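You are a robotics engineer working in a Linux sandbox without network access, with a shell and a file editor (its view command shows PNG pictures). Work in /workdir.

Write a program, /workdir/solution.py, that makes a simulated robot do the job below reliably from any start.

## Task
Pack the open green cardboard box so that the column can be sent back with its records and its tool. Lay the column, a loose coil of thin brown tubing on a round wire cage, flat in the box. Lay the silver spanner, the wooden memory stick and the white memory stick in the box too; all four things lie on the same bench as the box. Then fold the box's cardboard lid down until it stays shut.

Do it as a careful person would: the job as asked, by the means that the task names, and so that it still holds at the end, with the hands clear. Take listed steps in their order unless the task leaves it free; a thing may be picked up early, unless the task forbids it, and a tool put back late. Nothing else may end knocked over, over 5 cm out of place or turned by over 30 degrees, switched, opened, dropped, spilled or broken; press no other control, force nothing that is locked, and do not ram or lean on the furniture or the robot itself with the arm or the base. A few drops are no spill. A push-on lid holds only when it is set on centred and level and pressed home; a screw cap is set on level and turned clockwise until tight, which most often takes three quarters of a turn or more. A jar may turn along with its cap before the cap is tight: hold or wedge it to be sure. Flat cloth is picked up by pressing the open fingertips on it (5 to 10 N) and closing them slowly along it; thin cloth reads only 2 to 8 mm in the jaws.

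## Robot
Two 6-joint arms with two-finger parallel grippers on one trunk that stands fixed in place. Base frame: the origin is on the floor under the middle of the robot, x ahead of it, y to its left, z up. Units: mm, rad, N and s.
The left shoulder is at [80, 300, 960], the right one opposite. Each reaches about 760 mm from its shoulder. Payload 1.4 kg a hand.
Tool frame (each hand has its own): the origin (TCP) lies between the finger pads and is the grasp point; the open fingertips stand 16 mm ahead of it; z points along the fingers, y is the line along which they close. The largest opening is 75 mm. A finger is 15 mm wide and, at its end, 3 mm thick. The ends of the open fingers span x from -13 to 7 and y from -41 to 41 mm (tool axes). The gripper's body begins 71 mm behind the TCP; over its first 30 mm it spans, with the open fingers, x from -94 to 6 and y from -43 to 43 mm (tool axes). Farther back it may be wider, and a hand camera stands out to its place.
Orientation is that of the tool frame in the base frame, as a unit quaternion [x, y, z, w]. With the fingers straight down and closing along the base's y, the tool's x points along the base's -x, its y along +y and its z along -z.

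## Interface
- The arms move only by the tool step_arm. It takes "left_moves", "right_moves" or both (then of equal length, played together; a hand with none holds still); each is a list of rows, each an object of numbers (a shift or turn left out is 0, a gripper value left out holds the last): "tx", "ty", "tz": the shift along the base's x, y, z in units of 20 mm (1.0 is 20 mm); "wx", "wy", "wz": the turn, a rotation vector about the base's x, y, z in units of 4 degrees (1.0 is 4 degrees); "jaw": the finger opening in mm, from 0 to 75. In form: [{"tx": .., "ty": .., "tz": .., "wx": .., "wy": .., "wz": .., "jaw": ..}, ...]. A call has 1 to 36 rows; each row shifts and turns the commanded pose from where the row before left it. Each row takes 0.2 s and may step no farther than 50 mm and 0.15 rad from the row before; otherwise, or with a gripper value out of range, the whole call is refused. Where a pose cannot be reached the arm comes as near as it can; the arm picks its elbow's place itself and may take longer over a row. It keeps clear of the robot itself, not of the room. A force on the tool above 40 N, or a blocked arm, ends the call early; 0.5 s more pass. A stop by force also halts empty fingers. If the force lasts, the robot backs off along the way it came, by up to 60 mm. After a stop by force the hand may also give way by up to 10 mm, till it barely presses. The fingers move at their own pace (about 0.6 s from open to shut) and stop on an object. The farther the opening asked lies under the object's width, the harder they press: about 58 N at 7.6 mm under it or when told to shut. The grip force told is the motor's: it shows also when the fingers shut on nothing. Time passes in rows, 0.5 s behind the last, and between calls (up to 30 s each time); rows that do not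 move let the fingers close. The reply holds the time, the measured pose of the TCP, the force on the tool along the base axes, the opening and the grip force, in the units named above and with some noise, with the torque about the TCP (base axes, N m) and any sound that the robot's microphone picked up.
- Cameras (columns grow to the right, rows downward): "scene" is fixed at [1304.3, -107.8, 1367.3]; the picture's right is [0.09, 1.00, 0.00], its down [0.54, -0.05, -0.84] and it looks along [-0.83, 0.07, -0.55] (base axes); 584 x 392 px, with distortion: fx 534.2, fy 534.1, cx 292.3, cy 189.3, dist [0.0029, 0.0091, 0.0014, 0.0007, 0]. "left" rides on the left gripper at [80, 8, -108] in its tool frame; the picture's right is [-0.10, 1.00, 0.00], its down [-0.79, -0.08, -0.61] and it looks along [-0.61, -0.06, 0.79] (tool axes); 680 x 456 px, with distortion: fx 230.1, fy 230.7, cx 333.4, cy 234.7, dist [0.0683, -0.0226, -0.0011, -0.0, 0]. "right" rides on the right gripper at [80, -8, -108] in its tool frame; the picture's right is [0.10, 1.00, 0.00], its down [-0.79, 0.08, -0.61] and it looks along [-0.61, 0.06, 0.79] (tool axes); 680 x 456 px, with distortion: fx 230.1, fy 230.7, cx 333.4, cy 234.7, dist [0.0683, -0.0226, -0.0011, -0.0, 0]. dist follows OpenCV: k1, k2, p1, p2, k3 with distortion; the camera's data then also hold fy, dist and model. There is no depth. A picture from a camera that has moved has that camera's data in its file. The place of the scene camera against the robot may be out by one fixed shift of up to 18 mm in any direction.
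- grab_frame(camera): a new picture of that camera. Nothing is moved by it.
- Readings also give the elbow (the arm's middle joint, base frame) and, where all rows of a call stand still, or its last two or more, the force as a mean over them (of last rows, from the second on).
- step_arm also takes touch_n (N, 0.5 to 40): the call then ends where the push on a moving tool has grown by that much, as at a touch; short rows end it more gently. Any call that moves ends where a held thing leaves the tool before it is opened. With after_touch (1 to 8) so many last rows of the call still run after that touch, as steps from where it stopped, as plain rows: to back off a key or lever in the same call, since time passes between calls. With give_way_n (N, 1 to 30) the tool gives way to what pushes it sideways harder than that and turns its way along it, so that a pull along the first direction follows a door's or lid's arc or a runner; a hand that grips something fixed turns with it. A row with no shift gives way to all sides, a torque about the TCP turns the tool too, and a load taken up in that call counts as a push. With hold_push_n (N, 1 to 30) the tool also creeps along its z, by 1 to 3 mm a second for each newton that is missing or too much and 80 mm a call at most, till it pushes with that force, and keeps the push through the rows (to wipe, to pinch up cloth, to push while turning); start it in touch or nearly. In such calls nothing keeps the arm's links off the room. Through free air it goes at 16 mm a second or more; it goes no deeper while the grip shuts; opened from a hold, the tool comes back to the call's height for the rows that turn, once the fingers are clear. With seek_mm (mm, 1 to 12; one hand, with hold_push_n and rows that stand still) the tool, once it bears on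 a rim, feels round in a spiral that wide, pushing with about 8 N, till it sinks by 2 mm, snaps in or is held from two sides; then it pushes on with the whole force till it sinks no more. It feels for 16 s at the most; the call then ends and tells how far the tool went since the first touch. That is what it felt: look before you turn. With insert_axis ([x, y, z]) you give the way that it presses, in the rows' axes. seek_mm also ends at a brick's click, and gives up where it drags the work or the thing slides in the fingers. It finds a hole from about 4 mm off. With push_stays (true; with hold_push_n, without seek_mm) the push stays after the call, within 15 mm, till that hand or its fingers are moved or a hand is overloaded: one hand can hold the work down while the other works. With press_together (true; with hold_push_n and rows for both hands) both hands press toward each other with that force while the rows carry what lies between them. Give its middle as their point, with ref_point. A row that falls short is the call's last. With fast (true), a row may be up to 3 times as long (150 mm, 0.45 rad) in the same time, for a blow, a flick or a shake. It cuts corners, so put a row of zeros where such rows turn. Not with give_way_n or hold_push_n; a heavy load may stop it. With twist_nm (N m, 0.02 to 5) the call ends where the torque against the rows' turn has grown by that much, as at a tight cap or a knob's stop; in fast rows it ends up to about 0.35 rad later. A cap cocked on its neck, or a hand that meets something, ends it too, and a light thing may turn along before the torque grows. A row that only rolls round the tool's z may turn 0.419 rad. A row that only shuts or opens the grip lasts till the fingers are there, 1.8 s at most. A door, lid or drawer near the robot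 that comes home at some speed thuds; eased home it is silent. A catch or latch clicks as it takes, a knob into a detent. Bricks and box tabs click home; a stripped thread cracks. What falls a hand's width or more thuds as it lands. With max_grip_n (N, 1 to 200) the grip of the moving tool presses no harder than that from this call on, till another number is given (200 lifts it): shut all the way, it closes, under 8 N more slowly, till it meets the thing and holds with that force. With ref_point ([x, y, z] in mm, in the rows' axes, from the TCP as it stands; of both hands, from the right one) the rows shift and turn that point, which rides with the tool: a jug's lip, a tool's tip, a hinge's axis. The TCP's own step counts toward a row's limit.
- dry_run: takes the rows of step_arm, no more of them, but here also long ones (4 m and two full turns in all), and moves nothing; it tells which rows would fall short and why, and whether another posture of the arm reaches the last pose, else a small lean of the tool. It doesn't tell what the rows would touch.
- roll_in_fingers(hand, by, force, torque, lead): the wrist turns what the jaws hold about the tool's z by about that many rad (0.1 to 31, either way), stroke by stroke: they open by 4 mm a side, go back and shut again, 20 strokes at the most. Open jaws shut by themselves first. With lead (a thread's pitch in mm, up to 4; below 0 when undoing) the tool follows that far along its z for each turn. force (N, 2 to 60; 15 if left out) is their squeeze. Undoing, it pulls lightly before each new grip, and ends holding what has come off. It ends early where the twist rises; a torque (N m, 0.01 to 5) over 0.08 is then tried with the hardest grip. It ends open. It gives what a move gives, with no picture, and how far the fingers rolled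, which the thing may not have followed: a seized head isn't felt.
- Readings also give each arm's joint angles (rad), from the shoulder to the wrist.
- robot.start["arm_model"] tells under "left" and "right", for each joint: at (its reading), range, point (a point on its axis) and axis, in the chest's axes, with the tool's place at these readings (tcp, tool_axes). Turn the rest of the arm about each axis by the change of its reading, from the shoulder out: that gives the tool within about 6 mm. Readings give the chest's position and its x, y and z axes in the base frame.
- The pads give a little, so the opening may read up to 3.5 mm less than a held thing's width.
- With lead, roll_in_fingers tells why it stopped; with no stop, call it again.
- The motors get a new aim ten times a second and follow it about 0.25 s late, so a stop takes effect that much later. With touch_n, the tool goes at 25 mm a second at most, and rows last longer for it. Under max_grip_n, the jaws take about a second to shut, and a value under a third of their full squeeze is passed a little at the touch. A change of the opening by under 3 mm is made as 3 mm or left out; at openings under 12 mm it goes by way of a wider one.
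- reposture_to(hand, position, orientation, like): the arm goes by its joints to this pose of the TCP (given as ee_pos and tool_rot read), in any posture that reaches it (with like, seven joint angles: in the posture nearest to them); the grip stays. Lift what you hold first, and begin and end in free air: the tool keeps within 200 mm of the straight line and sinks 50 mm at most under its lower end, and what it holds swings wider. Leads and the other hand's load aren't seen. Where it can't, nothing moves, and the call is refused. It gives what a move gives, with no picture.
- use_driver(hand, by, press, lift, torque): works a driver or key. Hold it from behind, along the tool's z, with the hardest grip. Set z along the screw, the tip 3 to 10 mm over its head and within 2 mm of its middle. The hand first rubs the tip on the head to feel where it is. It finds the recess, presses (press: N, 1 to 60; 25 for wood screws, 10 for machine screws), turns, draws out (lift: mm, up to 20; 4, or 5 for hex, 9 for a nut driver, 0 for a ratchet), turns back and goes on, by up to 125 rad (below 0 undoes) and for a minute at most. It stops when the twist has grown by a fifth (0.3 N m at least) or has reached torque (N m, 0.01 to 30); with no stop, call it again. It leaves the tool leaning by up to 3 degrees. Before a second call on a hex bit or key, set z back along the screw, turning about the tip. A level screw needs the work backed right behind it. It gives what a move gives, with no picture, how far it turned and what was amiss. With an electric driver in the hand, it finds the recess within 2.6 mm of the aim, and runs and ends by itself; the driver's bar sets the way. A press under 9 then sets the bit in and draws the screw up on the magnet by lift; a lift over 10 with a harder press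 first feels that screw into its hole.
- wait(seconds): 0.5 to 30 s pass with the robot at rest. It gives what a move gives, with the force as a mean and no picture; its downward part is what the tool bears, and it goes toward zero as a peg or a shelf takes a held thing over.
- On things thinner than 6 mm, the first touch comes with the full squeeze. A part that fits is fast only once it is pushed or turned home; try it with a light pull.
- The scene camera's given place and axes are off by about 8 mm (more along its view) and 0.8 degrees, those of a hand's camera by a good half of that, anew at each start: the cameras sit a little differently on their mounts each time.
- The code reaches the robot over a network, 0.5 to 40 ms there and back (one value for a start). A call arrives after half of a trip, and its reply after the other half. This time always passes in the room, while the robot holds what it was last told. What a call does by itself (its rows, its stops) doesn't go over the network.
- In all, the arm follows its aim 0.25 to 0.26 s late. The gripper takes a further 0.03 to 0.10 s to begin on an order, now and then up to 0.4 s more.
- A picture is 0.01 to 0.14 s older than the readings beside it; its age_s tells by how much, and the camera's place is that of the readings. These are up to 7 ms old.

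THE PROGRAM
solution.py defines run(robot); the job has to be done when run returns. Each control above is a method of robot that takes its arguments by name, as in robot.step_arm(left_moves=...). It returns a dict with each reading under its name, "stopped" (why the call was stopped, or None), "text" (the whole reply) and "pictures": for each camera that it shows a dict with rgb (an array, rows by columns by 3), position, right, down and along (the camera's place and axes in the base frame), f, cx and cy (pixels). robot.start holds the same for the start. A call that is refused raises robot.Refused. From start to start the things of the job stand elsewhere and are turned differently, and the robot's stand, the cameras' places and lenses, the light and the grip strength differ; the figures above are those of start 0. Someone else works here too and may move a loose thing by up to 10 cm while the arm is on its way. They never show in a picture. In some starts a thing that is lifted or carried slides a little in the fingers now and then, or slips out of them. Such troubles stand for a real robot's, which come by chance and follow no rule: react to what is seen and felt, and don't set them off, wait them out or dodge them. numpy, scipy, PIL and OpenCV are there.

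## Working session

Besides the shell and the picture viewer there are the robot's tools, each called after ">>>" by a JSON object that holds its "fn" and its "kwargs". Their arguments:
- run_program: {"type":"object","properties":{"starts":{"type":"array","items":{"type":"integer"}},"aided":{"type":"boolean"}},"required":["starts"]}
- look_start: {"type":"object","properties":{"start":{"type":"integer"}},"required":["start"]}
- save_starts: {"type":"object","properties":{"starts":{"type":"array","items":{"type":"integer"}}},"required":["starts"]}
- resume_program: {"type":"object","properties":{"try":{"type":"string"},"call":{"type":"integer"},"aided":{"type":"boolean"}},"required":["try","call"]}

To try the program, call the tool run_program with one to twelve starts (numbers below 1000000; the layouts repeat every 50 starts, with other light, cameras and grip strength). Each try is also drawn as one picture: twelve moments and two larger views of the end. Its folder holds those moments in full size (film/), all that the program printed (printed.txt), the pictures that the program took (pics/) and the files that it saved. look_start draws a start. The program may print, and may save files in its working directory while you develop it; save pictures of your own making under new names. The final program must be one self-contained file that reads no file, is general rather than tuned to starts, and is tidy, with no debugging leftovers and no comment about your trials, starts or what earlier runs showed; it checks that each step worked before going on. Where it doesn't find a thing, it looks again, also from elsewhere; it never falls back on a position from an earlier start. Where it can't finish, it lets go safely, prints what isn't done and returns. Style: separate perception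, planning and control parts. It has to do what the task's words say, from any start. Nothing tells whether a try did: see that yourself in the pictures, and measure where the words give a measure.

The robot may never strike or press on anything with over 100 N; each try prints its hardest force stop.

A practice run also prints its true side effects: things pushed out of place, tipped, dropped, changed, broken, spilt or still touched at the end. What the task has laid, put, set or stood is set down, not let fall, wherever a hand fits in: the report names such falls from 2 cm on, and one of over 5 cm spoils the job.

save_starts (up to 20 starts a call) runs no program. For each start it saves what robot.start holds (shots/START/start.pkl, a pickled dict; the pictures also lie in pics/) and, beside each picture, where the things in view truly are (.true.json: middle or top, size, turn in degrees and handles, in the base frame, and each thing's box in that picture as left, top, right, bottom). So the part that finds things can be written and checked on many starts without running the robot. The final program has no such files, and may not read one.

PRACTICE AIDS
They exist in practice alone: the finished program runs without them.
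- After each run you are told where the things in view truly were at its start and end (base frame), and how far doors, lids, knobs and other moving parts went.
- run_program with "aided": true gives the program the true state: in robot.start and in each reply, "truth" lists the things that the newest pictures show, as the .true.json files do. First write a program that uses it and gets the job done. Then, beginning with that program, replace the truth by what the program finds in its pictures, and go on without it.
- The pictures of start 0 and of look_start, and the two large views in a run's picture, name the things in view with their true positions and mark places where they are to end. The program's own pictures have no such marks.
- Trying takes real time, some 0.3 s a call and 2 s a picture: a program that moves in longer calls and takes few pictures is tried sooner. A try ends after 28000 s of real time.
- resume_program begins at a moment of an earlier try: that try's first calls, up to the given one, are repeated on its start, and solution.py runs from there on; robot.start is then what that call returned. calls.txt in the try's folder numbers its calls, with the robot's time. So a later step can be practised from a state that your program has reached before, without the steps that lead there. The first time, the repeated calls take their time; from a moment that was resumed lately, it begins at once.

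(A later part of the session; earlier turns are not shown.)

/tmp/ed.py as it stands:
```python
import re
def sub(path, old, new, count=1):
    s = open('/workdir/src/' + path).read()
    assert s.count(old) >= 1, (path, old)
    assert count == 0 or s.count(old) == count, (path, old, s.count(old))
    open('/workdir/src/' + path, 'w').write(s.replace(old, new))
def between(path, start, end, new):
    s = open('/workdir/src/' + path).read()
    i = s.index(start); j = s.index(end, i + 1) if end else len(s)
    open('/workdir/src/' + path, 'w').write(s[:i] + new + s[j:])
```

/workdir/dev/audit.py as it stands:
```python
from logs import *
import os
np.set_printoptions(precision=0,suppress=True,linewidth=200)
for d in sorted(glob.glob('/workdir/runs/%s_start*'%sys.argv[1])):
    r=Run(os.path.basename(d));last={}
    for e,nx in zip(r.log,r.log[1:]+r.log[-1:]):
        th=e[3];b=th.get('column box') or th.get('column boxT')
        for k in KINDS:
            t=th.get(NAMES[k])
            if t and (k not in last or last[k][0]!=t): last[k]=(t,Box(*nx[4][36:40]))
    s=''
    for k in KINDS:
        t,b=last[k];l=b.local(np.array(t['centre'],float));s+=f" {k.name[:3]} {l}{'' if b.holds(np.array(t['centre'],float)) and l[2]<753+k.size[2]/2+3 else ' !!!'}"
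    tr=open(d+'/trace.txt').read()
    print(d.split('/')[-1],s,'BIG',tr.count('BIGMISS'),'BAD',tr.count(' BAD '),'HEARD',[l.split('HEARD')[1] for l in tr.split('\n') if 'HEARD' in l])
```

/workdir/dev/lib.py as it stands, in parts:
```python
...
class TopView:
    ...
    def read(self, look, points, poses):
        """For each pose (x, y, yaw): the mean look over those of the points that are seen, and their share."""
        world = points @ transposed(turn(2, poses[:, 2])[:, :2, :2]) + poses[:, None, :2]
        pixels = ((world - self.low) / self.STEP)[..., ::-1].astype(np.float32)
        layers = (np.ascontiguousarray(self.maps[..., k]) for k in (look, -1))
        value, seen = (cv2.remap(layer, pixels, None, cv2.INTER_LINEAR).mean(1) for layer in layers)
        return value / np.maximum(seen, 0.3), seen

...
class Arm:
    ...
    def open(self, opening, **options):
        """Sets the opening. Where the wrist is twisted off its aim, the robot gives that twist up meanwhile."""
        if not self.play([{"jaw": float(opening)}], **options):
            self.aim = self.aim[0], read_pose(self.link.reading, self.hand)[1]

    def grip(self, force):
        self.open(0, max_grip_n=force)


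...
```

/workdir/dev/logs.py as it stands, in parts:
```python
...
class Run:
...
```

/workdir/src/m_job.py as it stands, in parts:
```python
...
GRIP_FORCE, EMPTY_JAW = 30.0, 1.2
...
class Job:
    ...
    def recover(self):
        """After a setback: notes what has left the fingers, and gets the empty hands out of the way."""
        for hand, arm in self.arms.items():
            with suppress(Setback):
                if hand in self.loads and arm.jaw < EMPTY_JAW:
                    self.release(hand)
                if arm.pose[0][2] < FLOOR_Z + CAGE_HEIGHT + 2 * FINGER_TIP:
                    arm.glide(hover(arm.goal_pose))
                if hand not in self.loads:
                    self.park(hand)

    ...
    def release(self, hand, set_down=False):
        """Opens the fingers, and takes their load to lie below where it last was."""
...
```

>>> {"fn": "run_program", "kwargs": {"starts": [131,124,128,120,107,108,134,135,136,137,138,139], "aided": true}}

```text
start 131: the program ran to its end; ended at 411 s after 286 calls; force stops 0; side effects: none; picture: runs/035_start131/film.png
truly, at the start (base frame, mm): capillary column middle [545.0, 353.0, 767.0], turned -151.0 degrees; column box top [607.0, -2.0, 753.0], turned 110.0 degrees; wooden memory stick middle [489.0, -366.0, 755.0], turned -28.0 degrees; white memory stick middle [436.0, -455.0, 754.0], turned -123.0 degrees; 10 mm spanner middle [467.0, -233.0, 753.0], turned -172.0 degrees; column box lid middle [524.0, -32.0, 955.0], turned to 79.9 degrees (shut 0.0, open 100.0); column box middle [607.0, -2.0, 799.0], turned 110.0 degrees; headspace cap middle [805.0, -260.0, 821.0], turned -90.0 degrees; headspace cap middle [805.0, -364.0, 821.0], turned -90.0 degrees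; headspace cap middle [813.0, -312.0, 821.0], turned -90.0 degrees; headspace vial middle [805.0, -260.0, 787.0], turned -90.0 degrees; headspace vial middle [805.0, -364.0, 787.0], turned -90.0 degrees; headspace vial middle [813.0, -312.0, 787.0], turned -90.0 degrees; vial cap middle [804.0, -200.0, 782.0], turned -90.0 degrees; vial cap middle [804.0, -143.0, 782.0], turned -90.0 degrees
truly, at the end (base frame, mm): column box lid middle [610.0, -2.0, 849.0], turned to -0.0 degrees (shut 0.0, open 100.0)
truly, parts that move: column box lid turns from 0 (shut) to 100 (open) degrees: 79.9 at the start, -0 to 82.1 on the way, -0 at the end; right key slides from 0 (shut) to 3 (open) mm: -0 at the start, -0 to -0 on the way, -0 at the end; pad zero key slides from 0 (shut) to 3 (open) mm: -0 at the start, -0 to -0 on the way, -0 at the end
The box is packed and shut.

start 124: the program ran to its end; ended at 443 s after 316 calls; force stops 0; side effects: none; picture: runs/035_start124/film.png
truly, at the start (base frame, mm): capillary column middle [501.0, 452.0, 767.0], turned -67.0 degrees; column box top [630.0, 159.0, 753.0], turned 97.0 degrees; wooden memory stick middle [486.0, -224.0, 755.0], turned -29.0 degrees; white memory stick middle [629.0, -323.0, 754.0], turned -106.0 degrees; 10 mm spanner middle [603.0, -216.0, 753.0], turned 61.0 degrees; column box lid middle [542.0, 149.0, 955.0], turned to 79.9 degrees (shut 0.0, open 100.0)
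truly, at the end (base frame, mm): capillary column middle [620.0, 164.0, 771.0], turned 52.0 degrees; column box lid middle [633.0, 130.0, 849.0], turned to -0.0 degrees (shut 0.0, open 100.0); microfibre cloth middle [563.0, -762.0, 753.0], its own corners [[464.0, -660.0, 753.0], [459.0, -854.0, 753.0], [655.0, -861.0, 753.0], [660.0, -666.0, 754.0]], 100% lying open
truly, parts that move: column box lid turns from 0 (shut) to 100 (open) degrees: 79.9 at the start, -0 to 80.8 on the way, -0 at the end; vortex switch turns from -10 (shut) to 10 (open) degrees: -10 at the start, -10 to -10 on the way, -10 at the end; menu key slides from 0 (shut) to 3 (open) mm: -0 at the start, -0 to -0 on the way, -0 at the end; second ctrl key slides from 0 (shut) to 3 (open) mm: -0 at the start, -0 to -0 on the way, -0 at the end; sys key slides from 0 (shut) to 3 (open) mm: -0 at the start, -0 to -0 on the way, -0 at the end; left key slides from 0 (shut) to 3 (open) mm: -0 at the start, -0 to -0 on the way, -0 at the end; second alt key slides from 0 (shut) to 3 (open) mm: -0 at the start, -0 to -0 on the way, -0 at the end; down key slides from 0 (shut) to 3 (open) mm: -0 at the start, -0 to -0 on the way, -0 at the end
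The box is packed and shut.

start 128: the program ran to its end; ended at 295 s after 214 calls; force stops 0; side effects: none; picture: runs/035_start128/film.png
truly, at the start (base frame, mm): capillary column middle [530.0, 394.0, 767.0], turned -174.0 degrees; column box top [502.0, 135.0, 753.0], turned 6.0 degrees; wooden memory stick middle [391.0, -249.0, 755.0], turned -36.0 degrees; white memory stick middle [403.0, -345.0, 754.0], turned 154.0 degrees; 10 mm spanner middle [563.0, -214.0, 753.0], turned 46.0 degrees; column box lid middle [493.0, 223.0, 955.0], turned to 79.9 degrees (shut 0.0, open 100.0); headspace cap middle [805.0, -210.0, 821.0], turned -90.0 degrees; headspace vial middle [813.0, -262.0, 787.0], turned -90.0 degrees; headspace vial middle [805.0, -210.0, 787.0], turned -90.0 degrees; vial cap middle [804.0, -150.0, 782.0], turned -90.0 degrees; sample vial middle [804.0, -150.0, 768.0], turned -90.0 degrees
truly, at the end (base frame, mm): white memory stick middle [391.0, 149.0, 758.0], turned 84.0 degrees; column box lid middle [504.0, 140.0, 849.0], turned to -0.0 degrees (shut 0.0, open 100.0); column box middle [504.0, 140.0, 799.0], turned 5.0 degrees; microfibre cloth middle [513.0, -762.0, 753.0], its own corners [[414.0, -660.0, 753.0], [409.0, -854.0, 753.0], [605.0, -861.0, 753.0], [610.0, -666.0, 754.0]], 100% lying open
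truly, parts that move: column box lid turns from 0 (shut) to 100 (open) degrees: 79.9 at the start, -0 to 79.9 on the way, -0 at the end; alt key slides from 0 (shut) to 3 (open) mm: -0 at the start, -0 to -0 on the way, -0 at the end; space key slides from 0 (shut) to 3 (open) mm: -0 at the start, -0 to -0 on the way, -0 at the end; fn key slides from 0 (shut) to 3 (open) mm: -0 at the start, -0 to -0 on the way, -0 at the end; ctrl key slides from 0 (shut) to 3 (open) mm: -0 at the start, -0 to -0 on the way, -0 at the end
The box is packed and shut.

start 120: the program ran to its end; ended at 372 s after 269 calls; force stops 0; side effects: none; picture: runs/035_start120/film.png
truly, at the start (base frame, mm): capillary column middle [558.0, 266.0, 767.0], turned -175.0 degrees; column box top [546.0, -14.0, 753.0], turned 101.0 degrees; wooden memory stick middle [479.0, -240.0, 755.0], turned -83.0 degrees; white memory stick middle [506.0, -293.0, 754.0], turned 143.0 degrees; 10 mm spanner middle [510.0, -399.0, 753.0], turned 40.0 degrees; column box lid middle [459.0, -31.0, 955.0], turned to 79.9 degrees (shut 0.0, open 100.0); column box middle [546.0, -14.0, 799.0], turned 101.0 degrees; headspace cap middle [805.0, -260.0, 821.0], turned -90.0 degrees; headspace cap middle [805.0, -364.0, 821.0], turned -90.0 degrees; headspace cap middle [813.0, -312.0, 821.0], turned -90.0 degrees; headspace vial middle [805.0, -260.0, 787.0], turned -90.0 degrees; headspace vial middle [805.0, -364.0, 787.0], turned -90.0 degrees; headspace vial middle [813.0, -312.0, 787.0], turned -90.0 degrees; vial cap middle [804.0, -200.0, 782.0], turned -90.0 degrees; vial cap middle [804.0, -143.0, 782.0], turned -90.0 degrees
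truly, at the end (base frame, mm): capillary column middle [532.0, 31.0, 771.0], turned 141.0 degrees; column box top [548.0, -16.0, 753.0], turned 100.0 degrees; wooden memory stick middle [518.0, -119.0, 759.0], turned 20.0 degrees; white memory stick middle [622.0, -66.0, 758.0], turned -109.0 degrees; 10 mm spanner middle [590.0, -102.0, 757.0], turned 161.0 degrees; column box lid middle [548.0, -16.0, 849.0], turned to -0.0 degrees (shut 0.0, open 100.0)
truly, parts that move: column box lid turns from 0 (shut) to 100 (open) degrees: 79.9 at the start, -0 to 99.1 on the way, -0 at the end; space key slides from 0 (shut) to 3 (open) mm: -0 at the start, -0 to -0 on the way, -0 at the end; vortex switch turns from -10 (shut) to 10 (open) degrees: -10 at the start, -10 to -10 on the way, -10 at the end
The box is packed and shut.

start 107: the program ran to its end; ended at 459 s after 324 calls; force stops 0; side effects: none; picture: runs/035_start107/film.png
truly, at the start (base frame, mm): capillary column middle [704.0, 359.0, 767.0], turned 147.0 degrees; column box top [550.0, -2.0, 753.0], turned 89.0 degrees; wooden memory stick middle [647.0, -239.0, 755.0], turned 7.0 degrees; white memory stick middle [575.0, -393.0, 754.0], turned -113.0 degrees; 10 mm spanner middle [695.0, -399.0, 753.0], turned 105.0 degrees; column box lid middle [461.0, 0.0, 955.0], turned to 79.9 degrees (shut 0.0, open 100.0); column box middle [550.0, -2.0, 799.0], turned 89.0 degrees
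truly, at the end (base frame, mm): column box lid middle [553.0, -3.0, 849.0], turned to -0.0 degrees (shut 0.0, open 100.0)
truly, parts that move: column box lid turns from 0 (shut) to 100 (open) degrees: 79.9 at the start, -0 to 97 on the way, -0 at the end; vortex switch turns from -10 (shut) to 10 (open) degrees: -10 at the start, -10 to -10 on the way, -10 at the end
The box is packed and shut.

start 108: the program ran to its end; ended at 414 s after 289 calls; force stops 0; side effects: none; picture: runs/035_start108/film.png
truly, at the start (base frame, mm): capillary column middle [504.0, 388.0, 767.0], turned -84.0 degrees; column box top [634.0, 111.0, 753.0], turned -2.0 degrees; wooden memory stick middle [508.0, -145.0, 755.0], turned -104.0 degrees; white memory stick middle [467.0, -251.0, 754.0], turned 2.0 degrees; 10 mm spanner middle [678.0, -236.0, 753.0], turned -146.0 degrees; column box lid middle [637.0, 200.0, 955.0], turned to 79.9 degrees (shut 0.0, open 100.0)
truly, at the end (base frame, mm): capillary column middle [666.0, 113.0, 771.0], turned -66.0 degrees; column box top [624.0, 111.0, 753.0], turned -3.0 degrees; wooden memory stick middle [673.0, 118.0, 759.0], turned -108.0 degrees; column box lid middle [624.0, 111.0, 849.0], turned to -0.0 degrees (shut 0.0, open 100.0); microfibre cloth middle [563.0, -762.0, 753.0], its own corners [[464.0, -660.0, 753.0], [459.0, -854.0, 753.0], [655.0, -861.0, 753.0], [660.0, -666.0, 754.0]], 100% lying open
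truly, parts that move: column box lid turns from 0 (shut) to 100 (open) degrees: 79.9 at the start, -0 to 100 on the way, -0 at the end
The box is packed and shut.

start 134: the program ran to its end; ended at 319 s after 238 calls; force stops 0; side effects: none; picture: runs/035_start134/film.png
truly, at the start (base frame, mm): capillary column middle [562.0, 338.0, 767.0], turned -99.0 degrees; column box top [500.0, -29.0, 753.0], turned 30.0 degrees; wooden memory stick middle [397.0, -267.0, 755.0], turned -114.0 degrees; white memory stick middle [416.0, -359.0, 754.0], turned 131.0 degrees; 10 mm spanner middle [535.0, -301.0, 753.0], turned -140.0 degrees; column box lid middle [456.0, 48.0, 955.0], turned to 79.9 degrees (shut 0.0, open 100.0); column box middle [500.0, -29.0, 799.0], turned 30.0 degrees; headspace cap middle [755.0, -260.0, 821.0], turned -90.0 degrees; headspace cap middle [763.0, -312.0, 821.0], turned -90.0 degrees; headspace vial middle [755.0, -260.0, 787.0], turned -90.0 degrees; headspace vial middle [755.0, -364.0, 787.0], turned -90.0 degrees; headspace vial middle [763.0, -312.0, 787.0], turned -90.0 degrees; vial cap middle [754.0, -200.0, 782.0], turned -90.0 degrees; sample vial middle [754.0, -200.0, 768.0], turned -90.0 degrees; vial cap middle [754.0, -143.0, 782.0], turned -90.0 degrees; sample vial middle [754.0, -143.0, 768.0], turned -90.0 degrees
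truly, at the end (base frame, mm): capillary column middle [528.0, -8.0, 771.0], turned -80.0 degrees; white memory stick middle [390.0, -48.0, 758.0], turned 86.0 degrees; column box lid middle [501.0, -28.0, 849.0], turned to -0.0 degrees (shut 0.0, open 100.0); microfibre cloth middle [463.0, -812.0, 753.0], its own corners [[364.0, -710.0, 753.0], [359.0, -904.0, 753.0], [555.0, -911.0, 753.0], [560.0, -716.0, 754.0]], 100% lying open; headspace cap middle [755.0, -364.0, 821.0], turned -90.0 degrees
truly, parts that move: column box lid turns from 0 (shut) to 100 (open) degrees: 79.9 at the start, -0 to 79.9 on the way, -0 at the end; vortex switch turns from -10 (shut) to 10 (open) degrees: -10 at the start, -10 to -10 on the way, -10 at the end
The box is packed and shut.

start 135: the program ran to its end; ended at 298 s after 220 calls; force stops 0; side effects: none; picture: runs/035_start135/film.png
truly, at the start (base frame, mm): capillary column middle [556.0, 350.0, 767.0], turned -123.0 degrees; column box top [568.0, -3.0, 753.0], turned 2.0 degrees; wooden memory stick middle [401.0, -183.0, 755.0], turned -10.0 degrees; white memory stick middle [400.0, -309.0, 754.0], turned -23.0 degrees; 10 mm spanner middle [534.0, -255.0, 753.0], turned -96.0 degrees; column box lid middle [565.0, 86.0, 955.0], turned to 79.9 degrees (shut 0.0, open 100.0); column box middle [568.0, -3.0, 799.0], turned 2.0 degrees; headspace cap middle [805.0, -260.0, 821.0], turned -90.0 degrees; headspace cap middle [805.0, -364.0, 821.0], turned -90.0 degrees; headspace cap middle [813.0, -312.0, 821.0], turned -90.0 degrees; headspace vial middle [805.0, -260.0, 787.0], turned -90.0 degrees; headspace vial middle [805.0, -364.0, 787.0], turned -90.0 degrees; headspace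 vial middle [813.0, -312.0, 787.0], turned -90.0 degrees; vial cap middle [804.0, -200.0, 782.0], turned -90.0 degrees
truly, at the end (base frame, mm): white memory stick middle [456.0, 53.0, 758.0], turned -91.0 degrees; column box lid middle [568.0, -4.0, 849.0], turned to -0.0 degrees (shut 0.0, open 100.0)
truly, parts that move: column box lid turns from 0 (shut) to 100 (open) degrees: 79.9 at the start, -0 to 96.3 on the way, -0 at the end
The box is packed and shut.

start 136: the program ran to its end; ended at 398 s after 279 calls; force stops 0; side effects: none; picture: runs/035_start136/film.png
truly, at the start (base frame, mm): capillary column middle [664.0, 383.0, 767.0], turned -16.0 degrees; column box top [616.0, 44.0, 753.0], turned 87.0 degrees; wooden memory stick middle [636.0, -196.0, 755.0], turned 146.0 degrees; white memory stick middle [549.0, -328.0, 754.0], turned 46.0 degrees; 10 mm spanner middle [677.0, -350.0, 753.0], turned 163.0 degrees; column box lid middle [527.0, 49.0, 955.0], turned to 79.9 degrees (shut 0.0, open 100.0); column box middle [616.0, 44.0, 799.0], turned 87.0 degrees
truly, at the end (base frame, mm): column box lid middle [614.0, 47.0, 849.0], turned to -0.0 degrees (shut 0.0, open 100.0)
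truly, parts that move: column box lid turns from 0 (shut) to 100 (open) degrees: 79.9 at the start, -0 to 99.7 on the way, -0 at the end; vortex switch turns from -10 (shut) to 10 (open) degrees: -10 at the start, -10 to -10 on the way, -10 at the end; right key slides from 0 (shut) to 3 (open) mm: -0 at the start, -0 to -0 on the way, -0 at the end; down key slides from 0 (shut) to 3 (open) mm: -0 at the start, -0 to -0 on the way, -0 at the end
The box is packed and shut.

start 137: the program ran to its end; ended at 368 s after 239 calls; force stops 0; side effects: none; picture: runs/035_start137/film.png
truly, at the start (base frame, mm): capillary column middle [462.0, 323.0, 767.0], turned 5.0 degrees; column box top [564.0, 62.0, 753.0], turned -169.0 degrees; wooden memory stick middle [480.0, -131.0, 755.0], turned 105.0 degrees; white memory stick middle [432.0, -379.0, 754.0], turned -97.0 degrees; 10 mm spanner middle [569.0, -246.0, 753.0], turned -115.0 degrees; column box lid middle [580.0, -25.0, 955.0], turned to 79.9 degrees (shut 0.0, open 100.0); column box middle [564.0, 62.0, 799.0], turned -169.0 degrees; headspace cap middle [805.0, -260.0, 821.0], turned -90.0 degrees; headspace cap middle [805.0, -364.0, 821.0], turned -90.0 degrees; headspace cap middle [813.0, -312.0, 821.0], turned -90.0 degrees; headspace vial middle [805.0, -260.0, 787.0], turned -90.0 degrees; headspace vial middle [805.0, -364.0, 787.0], turned -90.0 degrees; headspace vial middle [813.0, -312.0, 787.0], turned -90.0 degrees; vial cap middle [804.0, -200.0, 782.0], turned -90.0 degrees; vial cap middle [804.0, -143.0, 782.0], turned -90.0 degrees
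truly, at the end (base frame, mm): capillary column middle [594.0, 74.0, 771.0], turned -179.0 degrees; column box lid middle [563.0, 62.0, 849.0], turned to -0.0 degrees (shut 0.0, open 100.0)
truly, parts that move: column box lid turns from 0 (shut) to 100 (open) degrees: 79.9 at the start, -0 to 96 on the way, -0 at the end
The box is packed and shut.

start 138: the program ran to its end; ended at 365 s after 257 calls; force stops 0; side effects: none; picture: runs/035_start138/film.png
truly, at the start (base frame, mm): capillary column middle [588.0, 319.0, 767.0], turned 35.0 degrees; column box top [511.0, 22.0, 753.0], turned 24.0 degrees; wooden memory stick middle [427.0, -223.0, 755.0], turned -133.0 degrees; white memory stick middle [509.0, -355.0, 754.0], turned -106.0 degrees; 10 mm spanner middle [599.0, -258.0, 753.0], turned 159.0 degrees; column box lid middle [475.0, 103.0, 955.0], turned to 79.9 degrees (shut 0.0, open 100.0); column box middle [511.0, 22.0, 799.0], turned 24.0 degrees; headspace cap middle [805.0, -260.0, 821.0], turned -90.0 degrees; headspace cap middle [805.0, -364.0, 821.0], turned -90.0 degrees; headspace cap middle [813.0, -312.0, 821.0], turned -90.0 degrees; headspace vial middle [805.0, -260.0, 787.0], turned -90.0 degrees; headspace vial middle [805.0, -364.0, 787.0], turned -90.0 degrees; headspace vial middle [813.0, -312.0, 787.0], turned -90.0 degrees; vial cap middle [804.0, -200.0, 782.0], turned -90.0 degrees; vial cap middle [804.0, -143.0, 782.0], turned -90.0 degrees
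truly, at the end (base frame, mm): capillary column middle [557.0, 44.0, 771.0], turned 4.0 degrees; column box top [513.0, 21.0, 753.0], turned 23.0 degrees; wooden memory stick middle [552.0, 53.0, 759.0], turned -43.0 degrees; white memory stick middle [492.0, -57.0, 758.0], turned 24.0 degrees; column box lid middle [513.0, 21.0, 849.0], turned to -0.0 degrees (shut 0.0, open 100.0)
truly, parts that move: column box lid turns from 0 (shut) to 100 (open) degrees: 79.9 at the start, -0 to 79.9 on the way, -0 at the end
The box is packed and shut.

start 139: the program ran to its end; ended at 307 s after 229 calls; force stops 0; side effects: none; picture: runs/035_start139/film.png
truly, at the start (base frame, mm): capillary column middle [453.0, 250.0, 767.0], turned 58.0 degrees; column box top [504.0, -53.0, 753.0], turned 13.0 degrees; wooden memory stick middle [405.0, -287.0, 755.0], turned -60.0 degrees; white memory stick middle [559.0, -348.0, 754.0], turned 89.0 degrees; 10 mm spanner middle [493.0, -405.0, 753.0], turned -6.0 degrees; column box lid middle [483.0, 33.0, 955.0], turned to 79.9 degrees (shut 0.0, open 100.0); column box middle [504.0, -53.0, 799.0], turned 13.0 degrees; headspace cap middle [805.0, -310.0, 821.0], turned -90.0 degrees; headspace cap middle [813.0, -362.0, 821.0], turned -90.0 degrees; headspace vial middle [805.0, -414.0, 787.0], turned -90.0 degrees
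truly, at the end (base frame, mm): column box lid middle [503.0, -50.0, 849.0], turned to -0.0 degrees (shut 0.0, open 100.0)
truly, parts that move: column box lid turns from 0 (shut) to 100 (open) degrees: 79.9 at the start, -0 to 79.9 on the way, -0 at the end; vortex switch turns from -10 (shut) to 10 (open) degrees: -10 at the start, -10 to -10 on the way, -10 at the end; vortex cup slides from 0 (shut) to 3 (open) mm: -0 at the start, -0 to -0 on the way, -0 at the end
Setback: the right arm was stopped in row 5 (right hand): the held thing left the tool; the commanded pose is now the measured one
Setback: the spanner has slipped out
The box is packed and shut.
```

```bash
cd /workdir/dev && export OMP_NUM_THREADS=1 && python ctl_stats.py 035 2>&1 | tail -30; python audit.py 035 2>&1 | tail -80
```

```text
Traceback (most recent call last):
  File "/workdir/dev/ctl_stats.py", line 19, in <module>
    print(nrun, 'runs; picks', len(P), 'failed', int((1 - A[:, 0]).sum()), '; BIGMISS per run', round(len(big) / nrun, 1), 'max', np.round(sorted(big)[-4:], 0))
                                                          ~^^^^^^
IndexError: too many indices for array: array is 1-dimensional, but 2 were indexed
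035_start107  col [ 48.   6. 771.] spa [-62. -17. 757.] woo [ 70.   7. 759.] whi [-106.   17.  758.] BIG 3 BAD 7 HEARD [' thud']
035_start108  col [ 43.   2. 771.] spa [-63. -40. 757.] woo [ 49.   8. 759.] whi [-104.  -14.  758.] BIG 5 BAD 5 HEARD [' thud']
035_start120  col [ 51.  10. 771.] spa [-90. -23. 757.] woo [-94.  51. 759.] whi [-60. -61. 758.] BIG 2 BAD 3 HEARD [' thud']
035_start124  col [ 35.  10. 771.] spa [-78. -15. 757.] woo [ 21.   6. 759.] whi [-119.  -28.  758.] BIG 2 BAD 4 HEARD [' thud']
035_start128  col [ 52. -11. 771.] spa [-62. -20. 757.] woo [-93. -36. 760.] whi [-109.   15.  758.] BIG 1 BAD 5 HEARD [' thud']
035_start131  col [-41.   9. 771.] spa [ 89. -28. 757.] woo [ 57. -62. 759.] whi [109.  18. 758.] BIG 0 BAD 8 HEARD [' thud']
035_start134  col [ 33.   4. 771.] spa [-90. -25. 757.] woo [ 12.  -2. 759.] whi [-107.   36.  758.] BIG 0 BAD 0 HEARD [' thud']
035_start135  col [ 35. -10. 771.] spa [-84. -28. 757.] woo [ 30.  -9. 759.] whi [-110.   59.  758.] BIG 0 BAD 9 HEARD [' thud']
035_start136  col [ 43.  -8. 771.] spa [-54.  67. 757.] woo [-100.  -34.  759.] whi [-92.  10. 758.] BIG 0 BAD 4 HEARD [' thud']
035_start137  col [-31.  -5. 771.] spa [ 84.  -9. 757.] woo [-43. -20. 759.] whi [109.  44. 758.] BIG 1 BAD 6 HEARD [' thud']
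035_start138  col [ 50.   6. 771.] spa [-81. -25. 757.] woo [ 49.  16. 759.] whi [-50. -61. 758.] BIG 1 BAD 6 HEARD [' thud']
035_start139  col [ 52.   8. 771.] spa [-65. -24. 757.] woo [ 33.   8. 759.] whi [-106.  -16.  758.] BIG 1 BAD 3 HEARD [' thud']
```

```bash
cd /workdir/dev && cat ctl_stats.py && cat audit.py && cat dbg.py
```

```text
import re, sys, glob, numpy as np
num = r'[-\d.e]+'
def vec(l, key):
    m = re.search(key + r' \[([^\]]*)\]', l); return np.array([float(x) for x in m.group(1).replace(',', ' ').split()])
rows = []; big = []; trav = []; sett = []; nrun = 0; calls = 0
for b in sys.argv[1:]:
    for f in sorted(glob.glob(f'/workdir/runs/{b}_start*/trace.txt')):
        L = open(f).read().split('\n'); nrun += 1
        for i, l in enumerate(L):
            if 'BIGMISS' in l: big.append(np.linalg.norm(vec(l, 'miss')))
            if '   travel ' in l: trav.append(vec(l, 'miss'))
            if '   settle ' in l: sett.append(vec(l, 'miss'))
            if 'touch_down' in l:
                s = next(x for x in L[i::-1] if 'settle' in x); nx = L[i + 1]
                pick = ' open ' not in nx
                ok = pick and 'grip' in nx and float(nx.split('jaw')[1]) > 1.2
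                rows.append((pick, ok, *vec(s, 'miss'), *vec(l, 'miss'), vec(l, 'F')[2], f.split('/')[-2]))
P = [r for r in rows if r[0]]; A = np.array([r[1:-1] for r in P], float)
print(nrun, 'runs; picks', len(P), 'failed', int((1 - A[:, 0]).sum()), '; BIGMISS per run', round(len(big) / nrun, 1), 'max', np.round(sorted(big)[-4:], 0))
print('travel end miss rms', np.sqrt(np.mean(np.square(trav), 0)).round(1), ' settle rms', np.sqrt(np.mean(np.square(sett), 0)).round(1))
print('pick touch: xy rms', np.sqrt(np.mean(A[:, 4:6] ** 2, 0)).round(1), 'z pct', np.percentile(A[:, 6], [5, 25, 50, 75, 95]).round(1), 'Fz pct', np.percentile(A[:, 7], [5, 25, 50, 75, 95]).round(1))
for r in P:
    if not r[1] or r[8] < 1 or r[4] < -2.5: print('  ', r[-1], 'ok' if r[1] else 'FAIL', 'settle z', r[4], 'touch', r[5:8], 'Fz', r[8])
B = np.array([r[1:-1] for r in rows if not r[0]], float)
print('lay touch: xy rms', np.sqrt(np.mean(B[:, 4:6] ** 2, 0)).round(1), 'z pct', np.percentile(B[:, 6], [5, 25, 50, 75, 95]).round(1), 'Fz pct', np.percentile(B[:, 7], [5, 25, 50, 75, 95]).round(1))
from logs import *
import os
np.set_printoptions(precision=0,suppress=True,linewidth=200)
for d in sorted(glob.glob('/workdir/runs/%s_start*'%sys.argv[1])):
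    r=Run(os.path.basename(d));last={}
    for e,nx in zip(r.log,r.log[1:]+r.log[-1:]):
        th=e[3];b=th.get('column box') or th.get('column boxT')
        for k in KINDS:
            t=th.get(NAMES[k])
            if t and (k not in last or last[k][0]!=t): last[k]=(t,Box(*nx[4][36:40]))
    s=''
    for k in KINDS:
        t,b=last[k];l=b.local(np.array(t['centre'],float));s+=f" {k.name[:3]} {l}{'' if b.holds(np.array(t['centre'],float)) and l[2]<753+k.size[2]/2+3 else ' !!!'}"
    tr=open(d+'/trace.txt').read()
    print(d.split('/')[-1],s,'BIG',tr.count('BIGMISS'),'BAD',tr.count(' BAD '),'HEARD',[l.split('HEARD')[1] for l in tr.split('\n') if 'HEARD' in l])


# ---- development tracing
import pickle, time, traceback
np.set_printoptions(precision=1, suppress=True, linewidth=220)
NAMES = {COLUMN: 'capillary column', SPANNER: '10 mm spanner', WOODEN_STICK: 'wooden memory stick', WHITE_STICK: 'white memory stick'}
D = type('D', (), dict(th={}, job=None, log=[], npic=0, ncall=0, fresh=set()))
def note(r):
    for t in r.get('truth') or []:
        n = t['name'] + ('T' if 'top' in t else ''); D.th[n] = t
def tbox():
    l, b = D.th.get('column box lid'), D.th.get('column box')
    if l is None or b is None: return None
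    return Box(b['centre'][0], b['centre'][1], b['yaw'] * DEG, l['now'] * DEG)
def tt(kind):
    t = D.th.get(NAMES[kind])
    return t and Thing(kind, np.array(t['centre'], float), (t['yaw'] + (0 if 'spanner' in t['name'] else 90)) * DEG)
def P(*a): print(f"[{D.job.link.reading['t']:5.0f} c{D.ncall} p{D.npic}]", *a, file=open('trace.txt', 'a'))
def _picture(self, camera):
    r = self.robot.grab_frame(camera=camera); note(r); D.npic += 1; D.ncall += 1
    D.log.append((camera, r['pictures'][camera], {k: v for k, v in self.reading.items() if k not in ('pictures', 'text', 'truth', 'arm_model')},
                  dict(D.th), D.job.eyes.calibration.mean.copy(), D.job.eyes.calibration.cov.copy(), dict(D.job.loads), dict(D.job.things)))
    return r['pictures'][camera]
Link.picture = _picture
_step = Link.step
def step(self, hand, rows, **o):
    D.ncall += 1
    s = _step(self, hand, rows, **o)
    if self.reading.get('heard'): P('HEARD', self.reading['heard'])
    if 'short' in self.reading['text']: P('SHORT', [l for l in self.reading['text'].split('\n') if 'short' in l])
    return s
Link.step = step
_settle = Eyes.settle
def settle(self, view, fit):
    ok = _settle(self, view, fit); b, t = self.box, tbox()
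    e = '' if t is None else np.array([b.x - t.x, b.y - t.y, wrap(b.yaw - t.yaw) / DEG, (b.lid - t.lid) / DEG])
    x = '' if view.camera == 'scene' else f'off {self.calibration.offsets(view.camera) / DEG} doubt {self.calibration.doubt(view.camera, view.angles[view.camera]):.1f}'
    if view.camera != 'scene' or not ok or fit.surprise > 12: P(f'   fit {view.camera} {"ok " if ok else "BAD"} n{fit.count} {fit.share:.2f} s{fit.surprise:.0f} err', e, x)
    return ok
Eyes.settle = settle
_find_thing = find_thing
def find_thing(kind, views, world, area, rng):
    th = _find_thing(kind, views, world, area, rng); t, tb = tt(kind), tbox(); e = ''
    if th is not None and t is not None and tb is not None:
        e = f'err {(th.centre - world.box.world(tb.local(t.centre)))[:2]} yaw {wrap(th.yaw - t.yaw) / DEG:.0f}'
    P(f'   spot {kind.name} {[v.camera[0] for v in views]} {th.likeness if th else 0:.2f}', None if th is None else th.centre[:2], e)
    return th
_misplacement = misplacement
def misplacement(*a):
    r = _misplacement(*a); P('   is_there', r); return r
def traced(cls, name, after=None):
    f = getattr(cls, name)
    def g(self, *a, **k):
        if not after: P(name, *[x.name if isinstance(x, Kind) else (np.array([x.x, x.y, x.yaw / DEG, x.lid / DEG]) if isinstance(x, Box) else x) for x in a if not isinstance(x, (np.ndarray, list)) and not (isinstance(x, tuple) and isinstance(x[0], np.ndarray))])
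        r = f(self, *a, **k)
        if after: P('  ', name, after(self))
        return r
    setattr(cls, name, g)
for n in ('survey', 'pack', 'pick', 'lay', 'slide_leg', 'swing_lid', 'recover', 'shut_lid'): traced(Job, n)
def st(a): return f"{a.hand} p {a.pose[0]} miss {a.miss} F {a.link.reading[a.hand + '_ft_force']} jaw {a.jaw}"
for n in ('touch_down', 'grip', 'open', 'settle'): traced(Arm, n, st)
_correct = Arm.correct
def correct(self):
    if np.linalg.norm(self.miss) > 10: P('   BIGMISS', st(self))
    _correct(self)
Arm.correct = correct
_travel = Job.travel
def travel(self, hand, goal, jaw=None, halt=False):
    t0 = self.link.reading['t']; _travel(self, hand, goal, jaw, halt); a = self.arms[hand]
    P(f'   travel {st(a)} clear {self.body(hand, a.jaw).clearance(a.angles):.0f} {self.link.reading["t"] - t0:.0f}s')
Job.travel = travel
_pt = plan_transfer
_ps = plan_stage
def show(name, fmt):
    f = globals()[name]
    def g(*a, **k):
        import sys
        r = f(*a, **k)
        if sys._getframe(1).f_code.co_name in ('pack', 'aim_at', 'lay', 'slide_box', 'swing_lid', '<dictcomp>'): P('  ', name, fmt(r))
        return r
    globals()[name] = g
show('plan_transfer', lambda r: f'{r.grasp_cost:.0f}+{r.lay_cost:.0f} grasp {r.grasp[:3] / DEG} {r.grasp[3]:.2f} lay {r.lay[:2]} {r.lay[2:] / DEG}')
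show('plan_stage', lambda r: f'{r.hand} {r.slot} {r.cost:.0f}')
show('plan_legs', lambda r: f'{r[1]:.0f} {[(l[0], l[1][0]) for l in r[0]]}')
show('plan_swing', lambda r: f'{r[1]:.0f} {np.round(r[0], 2).tolist()}')
show('plan_lay', lambda r: f'{r[:2]} {r[2:] / DEG}')
_Job_init = Job.__init__
_persist = Job.persist
_sb = Setback.__init__
Setback.__init__ = lambda self, m: (P('SETBACK', m), _sb(self, m))[1]
def init(self, robot):
    note(robot.start); _Job_init(self, robot); D.job = self
Job.__init__ = init
_run = run
def run(robot):
    t0 = time.time()
    try: _run(robot)
    except Exception: P(traceback.format_exc()); print('CRASH', traceback.format_exc()[-300:])
    for e in D.log: e[1]['rgb'] = cv2.imencode('.png', np.ascontiguousarray(e[1]['rgb']))[1]
    def plain(o): return {(k.name if isinstance(k, Kind) else k): ((v.kind.name, v.hold) if isinstance(v, Load) else (v.centre, v.yaw)) for k, v in o.items()}
    pickle.dump(([(*e[:6], plain(e[6]), plain(e[7])) for e in D.log], robot.start), open('log.pkl', 'wb'))
    P(f'real {time.time() - t0:.0f}s cpu {time.process_time():.0f}s')
_plan_path = plan_path
D.paths = []
def plan_path(body, start, goal, rng):
    t0 = time.process_time(); p = _plan_path(body, start, goal, rng); w = body.world
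    D.paths.append((dict(body.kinematics.__dict__), astuple(w.box), [(t.kind.name, t.centre, t.yaw) for t in w.things], w.front, body.balls, body.other_arm, start, goal, p, D.ncall))
    pickle.dump(D.paths, open('paths.pkl', 'wb'))
    if p is not None:
        q = resample(p, 5); g = body.clearance(q); mid = g[20:-20].min(initial=99)
        if g.min() < 12 or time.process_time() - t0 > 4: P(f'   PATH ends {g[0]:.0f} {g[-1]:.0f} min {g.min():.0f} mid {mid:.0f} len {len(q) * 5} cpu {time.process_time() - t0:.1f}')
    return p
```

```bash
cd /workdir/dev && export OMP_NUM_THREADS=1 && python - <<'E'
s=open('ctl_stats.py').read()
s=s.replace("""nx = L[i + 1]
                pick = ' open ' not in nx""","""nx = L[i + 1]
                if ' open ' in nx and '   grip ' in L[i + 2]: nx = L[i + 2]
                pick = ' open ' not in nx""")
open('ctl_stats.py','w').write(s)
E
python ctl_stats.py 035; python ctl_stats.py 022 024 028 | head -3; grep -h "SHORT\|SETBACK" ../runs/035*/trace.txt | cut -c1-220; grep -n -B14 -A25 SETBACK ../runs/035_start139/trace.txt | cut -c1-200 | head -90
```

```text
12 runs; picks 37 failed 0 ; BIGMISS per run 1.3 max [15. 15. 16. 16.]
travel end miss rms [1.8 1.3 2.6]  settle rms [0.9 0.6 1.3]
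pick touch: xy rms [1.5 0.7] z pct [ 3.5  4.2  5.   6.  11.9] Fz pct [2.3 3.7 4.4 5.2 6.8]
lay touch: xy rms [1.7 1.1] z pct [ 0.6  2.8  4.3  8.6 10.1] Fz pct [1.4 2.3 3.4 4.5 5.3]
36 runs; picks 113 failed 4 ; BIGMISS per run 2.1 max [17. 17. 23. 23.]
travel end miss rms [1.7 1.4 2.9]  settle rms [1.  0.7 1.4]
pick touch: xy rms [1.5 0.6] z pct [3.9 4.8 5.5 6.6 8.9] Fz pct [1.  2.6 4.2 5.2 7.4]
[  126 c81 p32] SETBACK the right arm was stopped in row 5 (right hand): the held thing left the tool; the commanded pose is now the measured one
[  131 c86 p35] SETBACK the spanner has slipped out
63-[  110 c66 p27]    travel right p [ 469.1 -405.4  843.4] miss [-0.7  0.5 -0.2] F [4.0, -0.1, 1.4] jaw 75.0 clear 74 9s
64-[  110 c68 p29]    fit right ok  n67 1.00 s4 err [-0.2 -1.2  0.8  0.3] off [-0.6  0.5  0.  -2.7 -2.1 -2.2] doubt 1.8
65-[  110 c68 p29]    spot spanner ['r'] 0.79 [ 490.5 -409. ] err [-7.  -2.7] yaw -0
66-[  110 c68 p29]    plan_transfer 2+2 grasp [-7.   9.2  0.1] -0.50 lay [-65.2 -20.3] [102.6   0.3  -0.1]
67-[  113 c69 p29]    travel right p [ 473.  -405.6  805.4] miss [-0.1  1.5 -1.4] F [4.1, -0.8, -0.2] jaw 49.9 clear 36 3s
68-[  113 c71 p31]    fit right ok  n50 0.98 s0 err [-0.4 -1.4  0.8  0.4] off [-0.6  0.5  0.  -2.6 -2.1 -2.1] doubt 1.8
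69-[  113 c71 p31]    is_there [-0.2  1.  -0. ]
70-[  117 c74 p31]    settle right p [ 474.4 -406.4  773.9] miss [-0.2 -0.1  0.1] F [-3.0, 0.8, 1.3] jaw 37.0
71-[  119 c76 p31]    touch_down right p [ 474.4 -406.6  765.5] miss [-0.5 -0.3  4.7] F [-4.0, 2.6, 4.4] jaw 37.0
72-[  121 c77 p31]    open right p [ 475.9 -407.2  765.7] miss [ 1.  -0.8  4.9] F [1.5, 0.4, 4.7] jaw 10.1
73-[  121 c77 p31]    grip right p [ 475.9 -407.2  765.7] miss [ 1.  -0.8  4.9] F [1.5, 0.4, 4.7] jaw 10.1
74-[  124 c79 p31] lay right
75-[  124 c80 p32]    plan_lay [-65.2 -20.3] [102.6   0.3  -0.1]
76-[  124 c80 p32]    PATH ends 37 12 min 12 mid 28 len 545 cpu 0.6
77:[  126 c81 p32] SETBACK the right arm was stopped in row 5 (right hand): the held thing left the tool; the commanded pose is now the measured one
78-[  126 c81 p32] recover
79-[  126 c81 p32] pack spanner
80-[  126 c81 p32] lay right
81-[  126 c82 p33]    plan_lay [-65.2 -20.3] [102.6   0.3  -0.1]
82-[  126 c82 p33]    PATH ends 60 12 min 12 mid 26 len 400 cpu 0.5
83-[  131 c84 p33]    travel right p [466.4 -86.6 836.3] miss [-2.3 -1.5 -3.6] F [-7.1, -3.6, 1.0] jaw 0.0 clear 29 6s
84-[  131 c86 p35]    fit right ok  n58 0.94 s5 err [-0.3 -1.2  0.8  0.3] off [-0.5  0.4  0.2 -2.7 -1.8 -1.9] doubt 1.3
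85:[  131 c86 p35] SETBACK the spanner has slipped out
86-[  131 c86 p35] recover
87-[  133 c87 p35]    open right p [465.  -87.8 835.3] miss [-3.4 -2.  -4.7] F [-4.2, -2.2, 0.5] jaw 24.0
88-[  138 c88 p35]    travel right p [ 340.3 -449.7  972.4] miss [0.3 0.3 2.3] F [4.9, -2.0, 1.3] jaw 74.8 clear 107 5s
89-[  138 c88 p35] pack spanner
90-[  138 c90 p37]    fit left ok  n83 0.95 s0 err [-0.2 -1.4  0.7  0.3] off [ 0.2 -0.3  0.1  3.1  0.3  2.3] doubt 2.4
91-[  138 c91 p38]    fit right ok  n125 0.96 s2 err [-0.3 -1.6  0.7  0.1] off [-0.5  0.2  0.3 -2.7 -1.8 -1.9] doubt 1.9
92-[  138 c91 p38]    spot wooden memory stick ['s', 'l', 'r'] 0.78 [ 403.6 -292.7] err [-3.9 -2.9] yaw 0
93-[  138 c91 p38]    spot spanner ['s', 'l', 'r'] 0.00 None 
94-[  138 c91 p38]    spot white memory stick ['s', 'l', 'r'] 0.00 None 
95-[  144 c92 p38]    travel right p [474.  -87.4 905.4] miss [ 0.6 -2.1 -3.5] F [-1.8, -1.4, 0.2] jaw 74.8 clear 47 6s
96-[  144 c94 p40]    fit right ok  n63 0.98 s5 err [-0.5 -1.1  0.7  0.1] off [-0.6  0.3  0.4 -2.6 -1.7 -2.1] doubt 1.3
97-[  144 c94 p40]    spot spanner ['r'] 0.00 None 
98-[  149 c95 p40]    travel right p [534.3 -96.8 912.8] miss [-1.2  1.9 -1.7] F [-0.1, 0.9, 1.2] jaw 74.8 clear 48 5s
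99-[  149 c97 p42]    fit right ok  n54 0.96 s2 err [-0.2 -1.4  0.7  0.3] off [-0.5  0.3  0.4 -2.7 -1.6 -2.1] doubt 1.3
100-[  149 c97 p42]    spot spanner ['r'] 0.00 None 
101-[  149 c97 p42]    spot spanner ['s', 'l', 'r'] 0.49 [ 562.1 -361.9] err [ 1.4 -2.2] yaw 4
102-[  155 c98 p42]    travel right p [ 573.4 -326.   848.9] miss [-0.2  2.1  1.2] F [-5.9, -0.2, 0.9] jaw 74.8 clear 62 6s
103-[  155 c100 p44]    fit right BAD n0 0.00 s0 err [-0.3 -1.4  0.7  0.4] off [-0.5  0.3  0.4 -2.7 -1.6 -2.1] doubt 1.5
104-[  155 c100 p44]    spot spanner ['r'] 0.56 [ 563.9 -359.1] err [3.3 0.6] yaw 173
105-[  155 c100 p44]    plan_stage right None 15
106-[  155 c100 p44] pick right spanner None
107-[  155 c100 p44]    plan_transfer 13+1 grasp [16.3  7.1  0. ] -1.00 lay [-63.8 -20.1] [88.5  0.1 -0.4]
108-[  164 c101 p44]    travel right p [ 529.2 -356.1  843.9] miss [ 0.1 -1.5  1.9] F [-11.2, 0.0, -0.9] jaw 74.8 clear 65 9s
109-[  164 c103 p46]    fit right ok  n69 1.00 s2 err [-0.4 -1.3  0.7  0.4] off [-0.6  0.2  0.5 -2.8 -1.7 -2. ] doubt 1.5
110-[  164 c103 p46]    spot spanner ['r'] 0.57 [ 565.2 -363. ] err [ 4.7 -3.4] yaw 2
```

View /workdir/runs/035_start139/film.png

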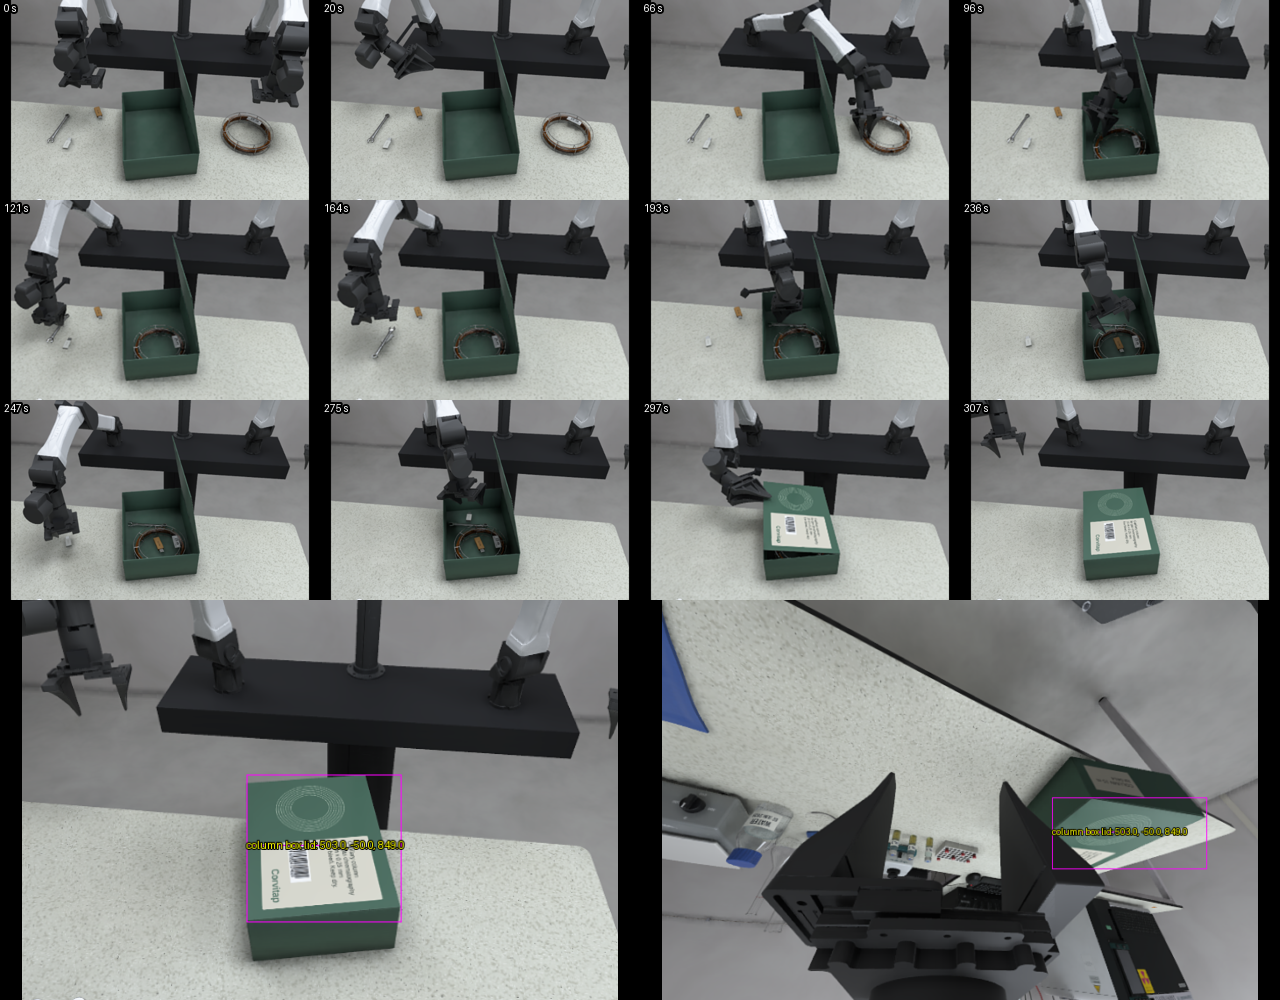

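```bash
cd /workdir/dev && export OMP_NUM_THREADS=1 && python - <<'E'
from logs import *
r=Run('035_start139')
for i in (31,32,33): print(i, r.log[i][0], {k:v for k,v in r.log[i][2].items() if k in ('t','stopped','right_gripper_width','right_grasp_force','right_ee_pos')})
E
grep -n "" ../runs/035_start139/calls.txt | sed -n 78,90p | cut -c1-260
```

```text
31 scene {'stopped': None, 't': 123.5, 'right_ee_pos': [472.1, -402.0, 806.3], 'right_gripper_width': 9.9, 'right_grasp_force': 31.4}
32 scene {'stopped': 'stopped in row 5 (right hand): the held thing left the tool; the commanded pose is now the measured one', 't': 125.8, 'right_ee_pos': [531.6, -319.0, 838.5], 'right_gripper_width': 4.8, 'right_grasp_force': 0.0}
33 scene {'stopped': None, 't': 131.4, 'right_ee_pos': [465.4, -90.8, 834.6], 'right_gripper_width': 0.0, 'right_grasp_force': 24.1}
78:78 122.3 s step_arm
79:79 123.5 s step_arm
80:80 123.5 s grab_frame
81:81 125.8 s step_arm
82:82 125.8 s grab_frame
83:83 129.9 s step_arm
84:84 131.4 s step_arm
85:85 131.5 s grab_frame
86:86 131.6 s grab_frame
87:87 132.6 s step_arm
88:88 137.6 s step_arm
89:89 137.6 s grab_frame
90:90 137.7 s grab_frame
```

```bash
cd /workdir/dev && export OMP_NUM_THREADS=1 && python - <<'E'
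import sys
sys.path.insert(0,'/workdir/dev')
from ed import *
sub('m_job.py', """                if hand in self.loads and arm.jaw < EMPTY_JAW:
                    self.release(hand)
""", """                if hand in self.loads:
                    arm.grip(GRIP_FORCE)                        # fingers that have just lost their load are still shutting
                    if arm.jaw < EMPTY_JAW:
                        self.release(hand)
""")
E
cd /workdir && sed -i 's/arm.grip(GRIP_FORCE)                        # fingers that have just lost their load are still shutting/arm.grip(GRIP_FORCE)        # fingers that have just lost their load are still shutting/' src/m_job.py && dev/build.sh && python dev/lint.py && dev/build.sh dev/dbg.py
```

```text
used once: []
2293 lines; longest 120
```

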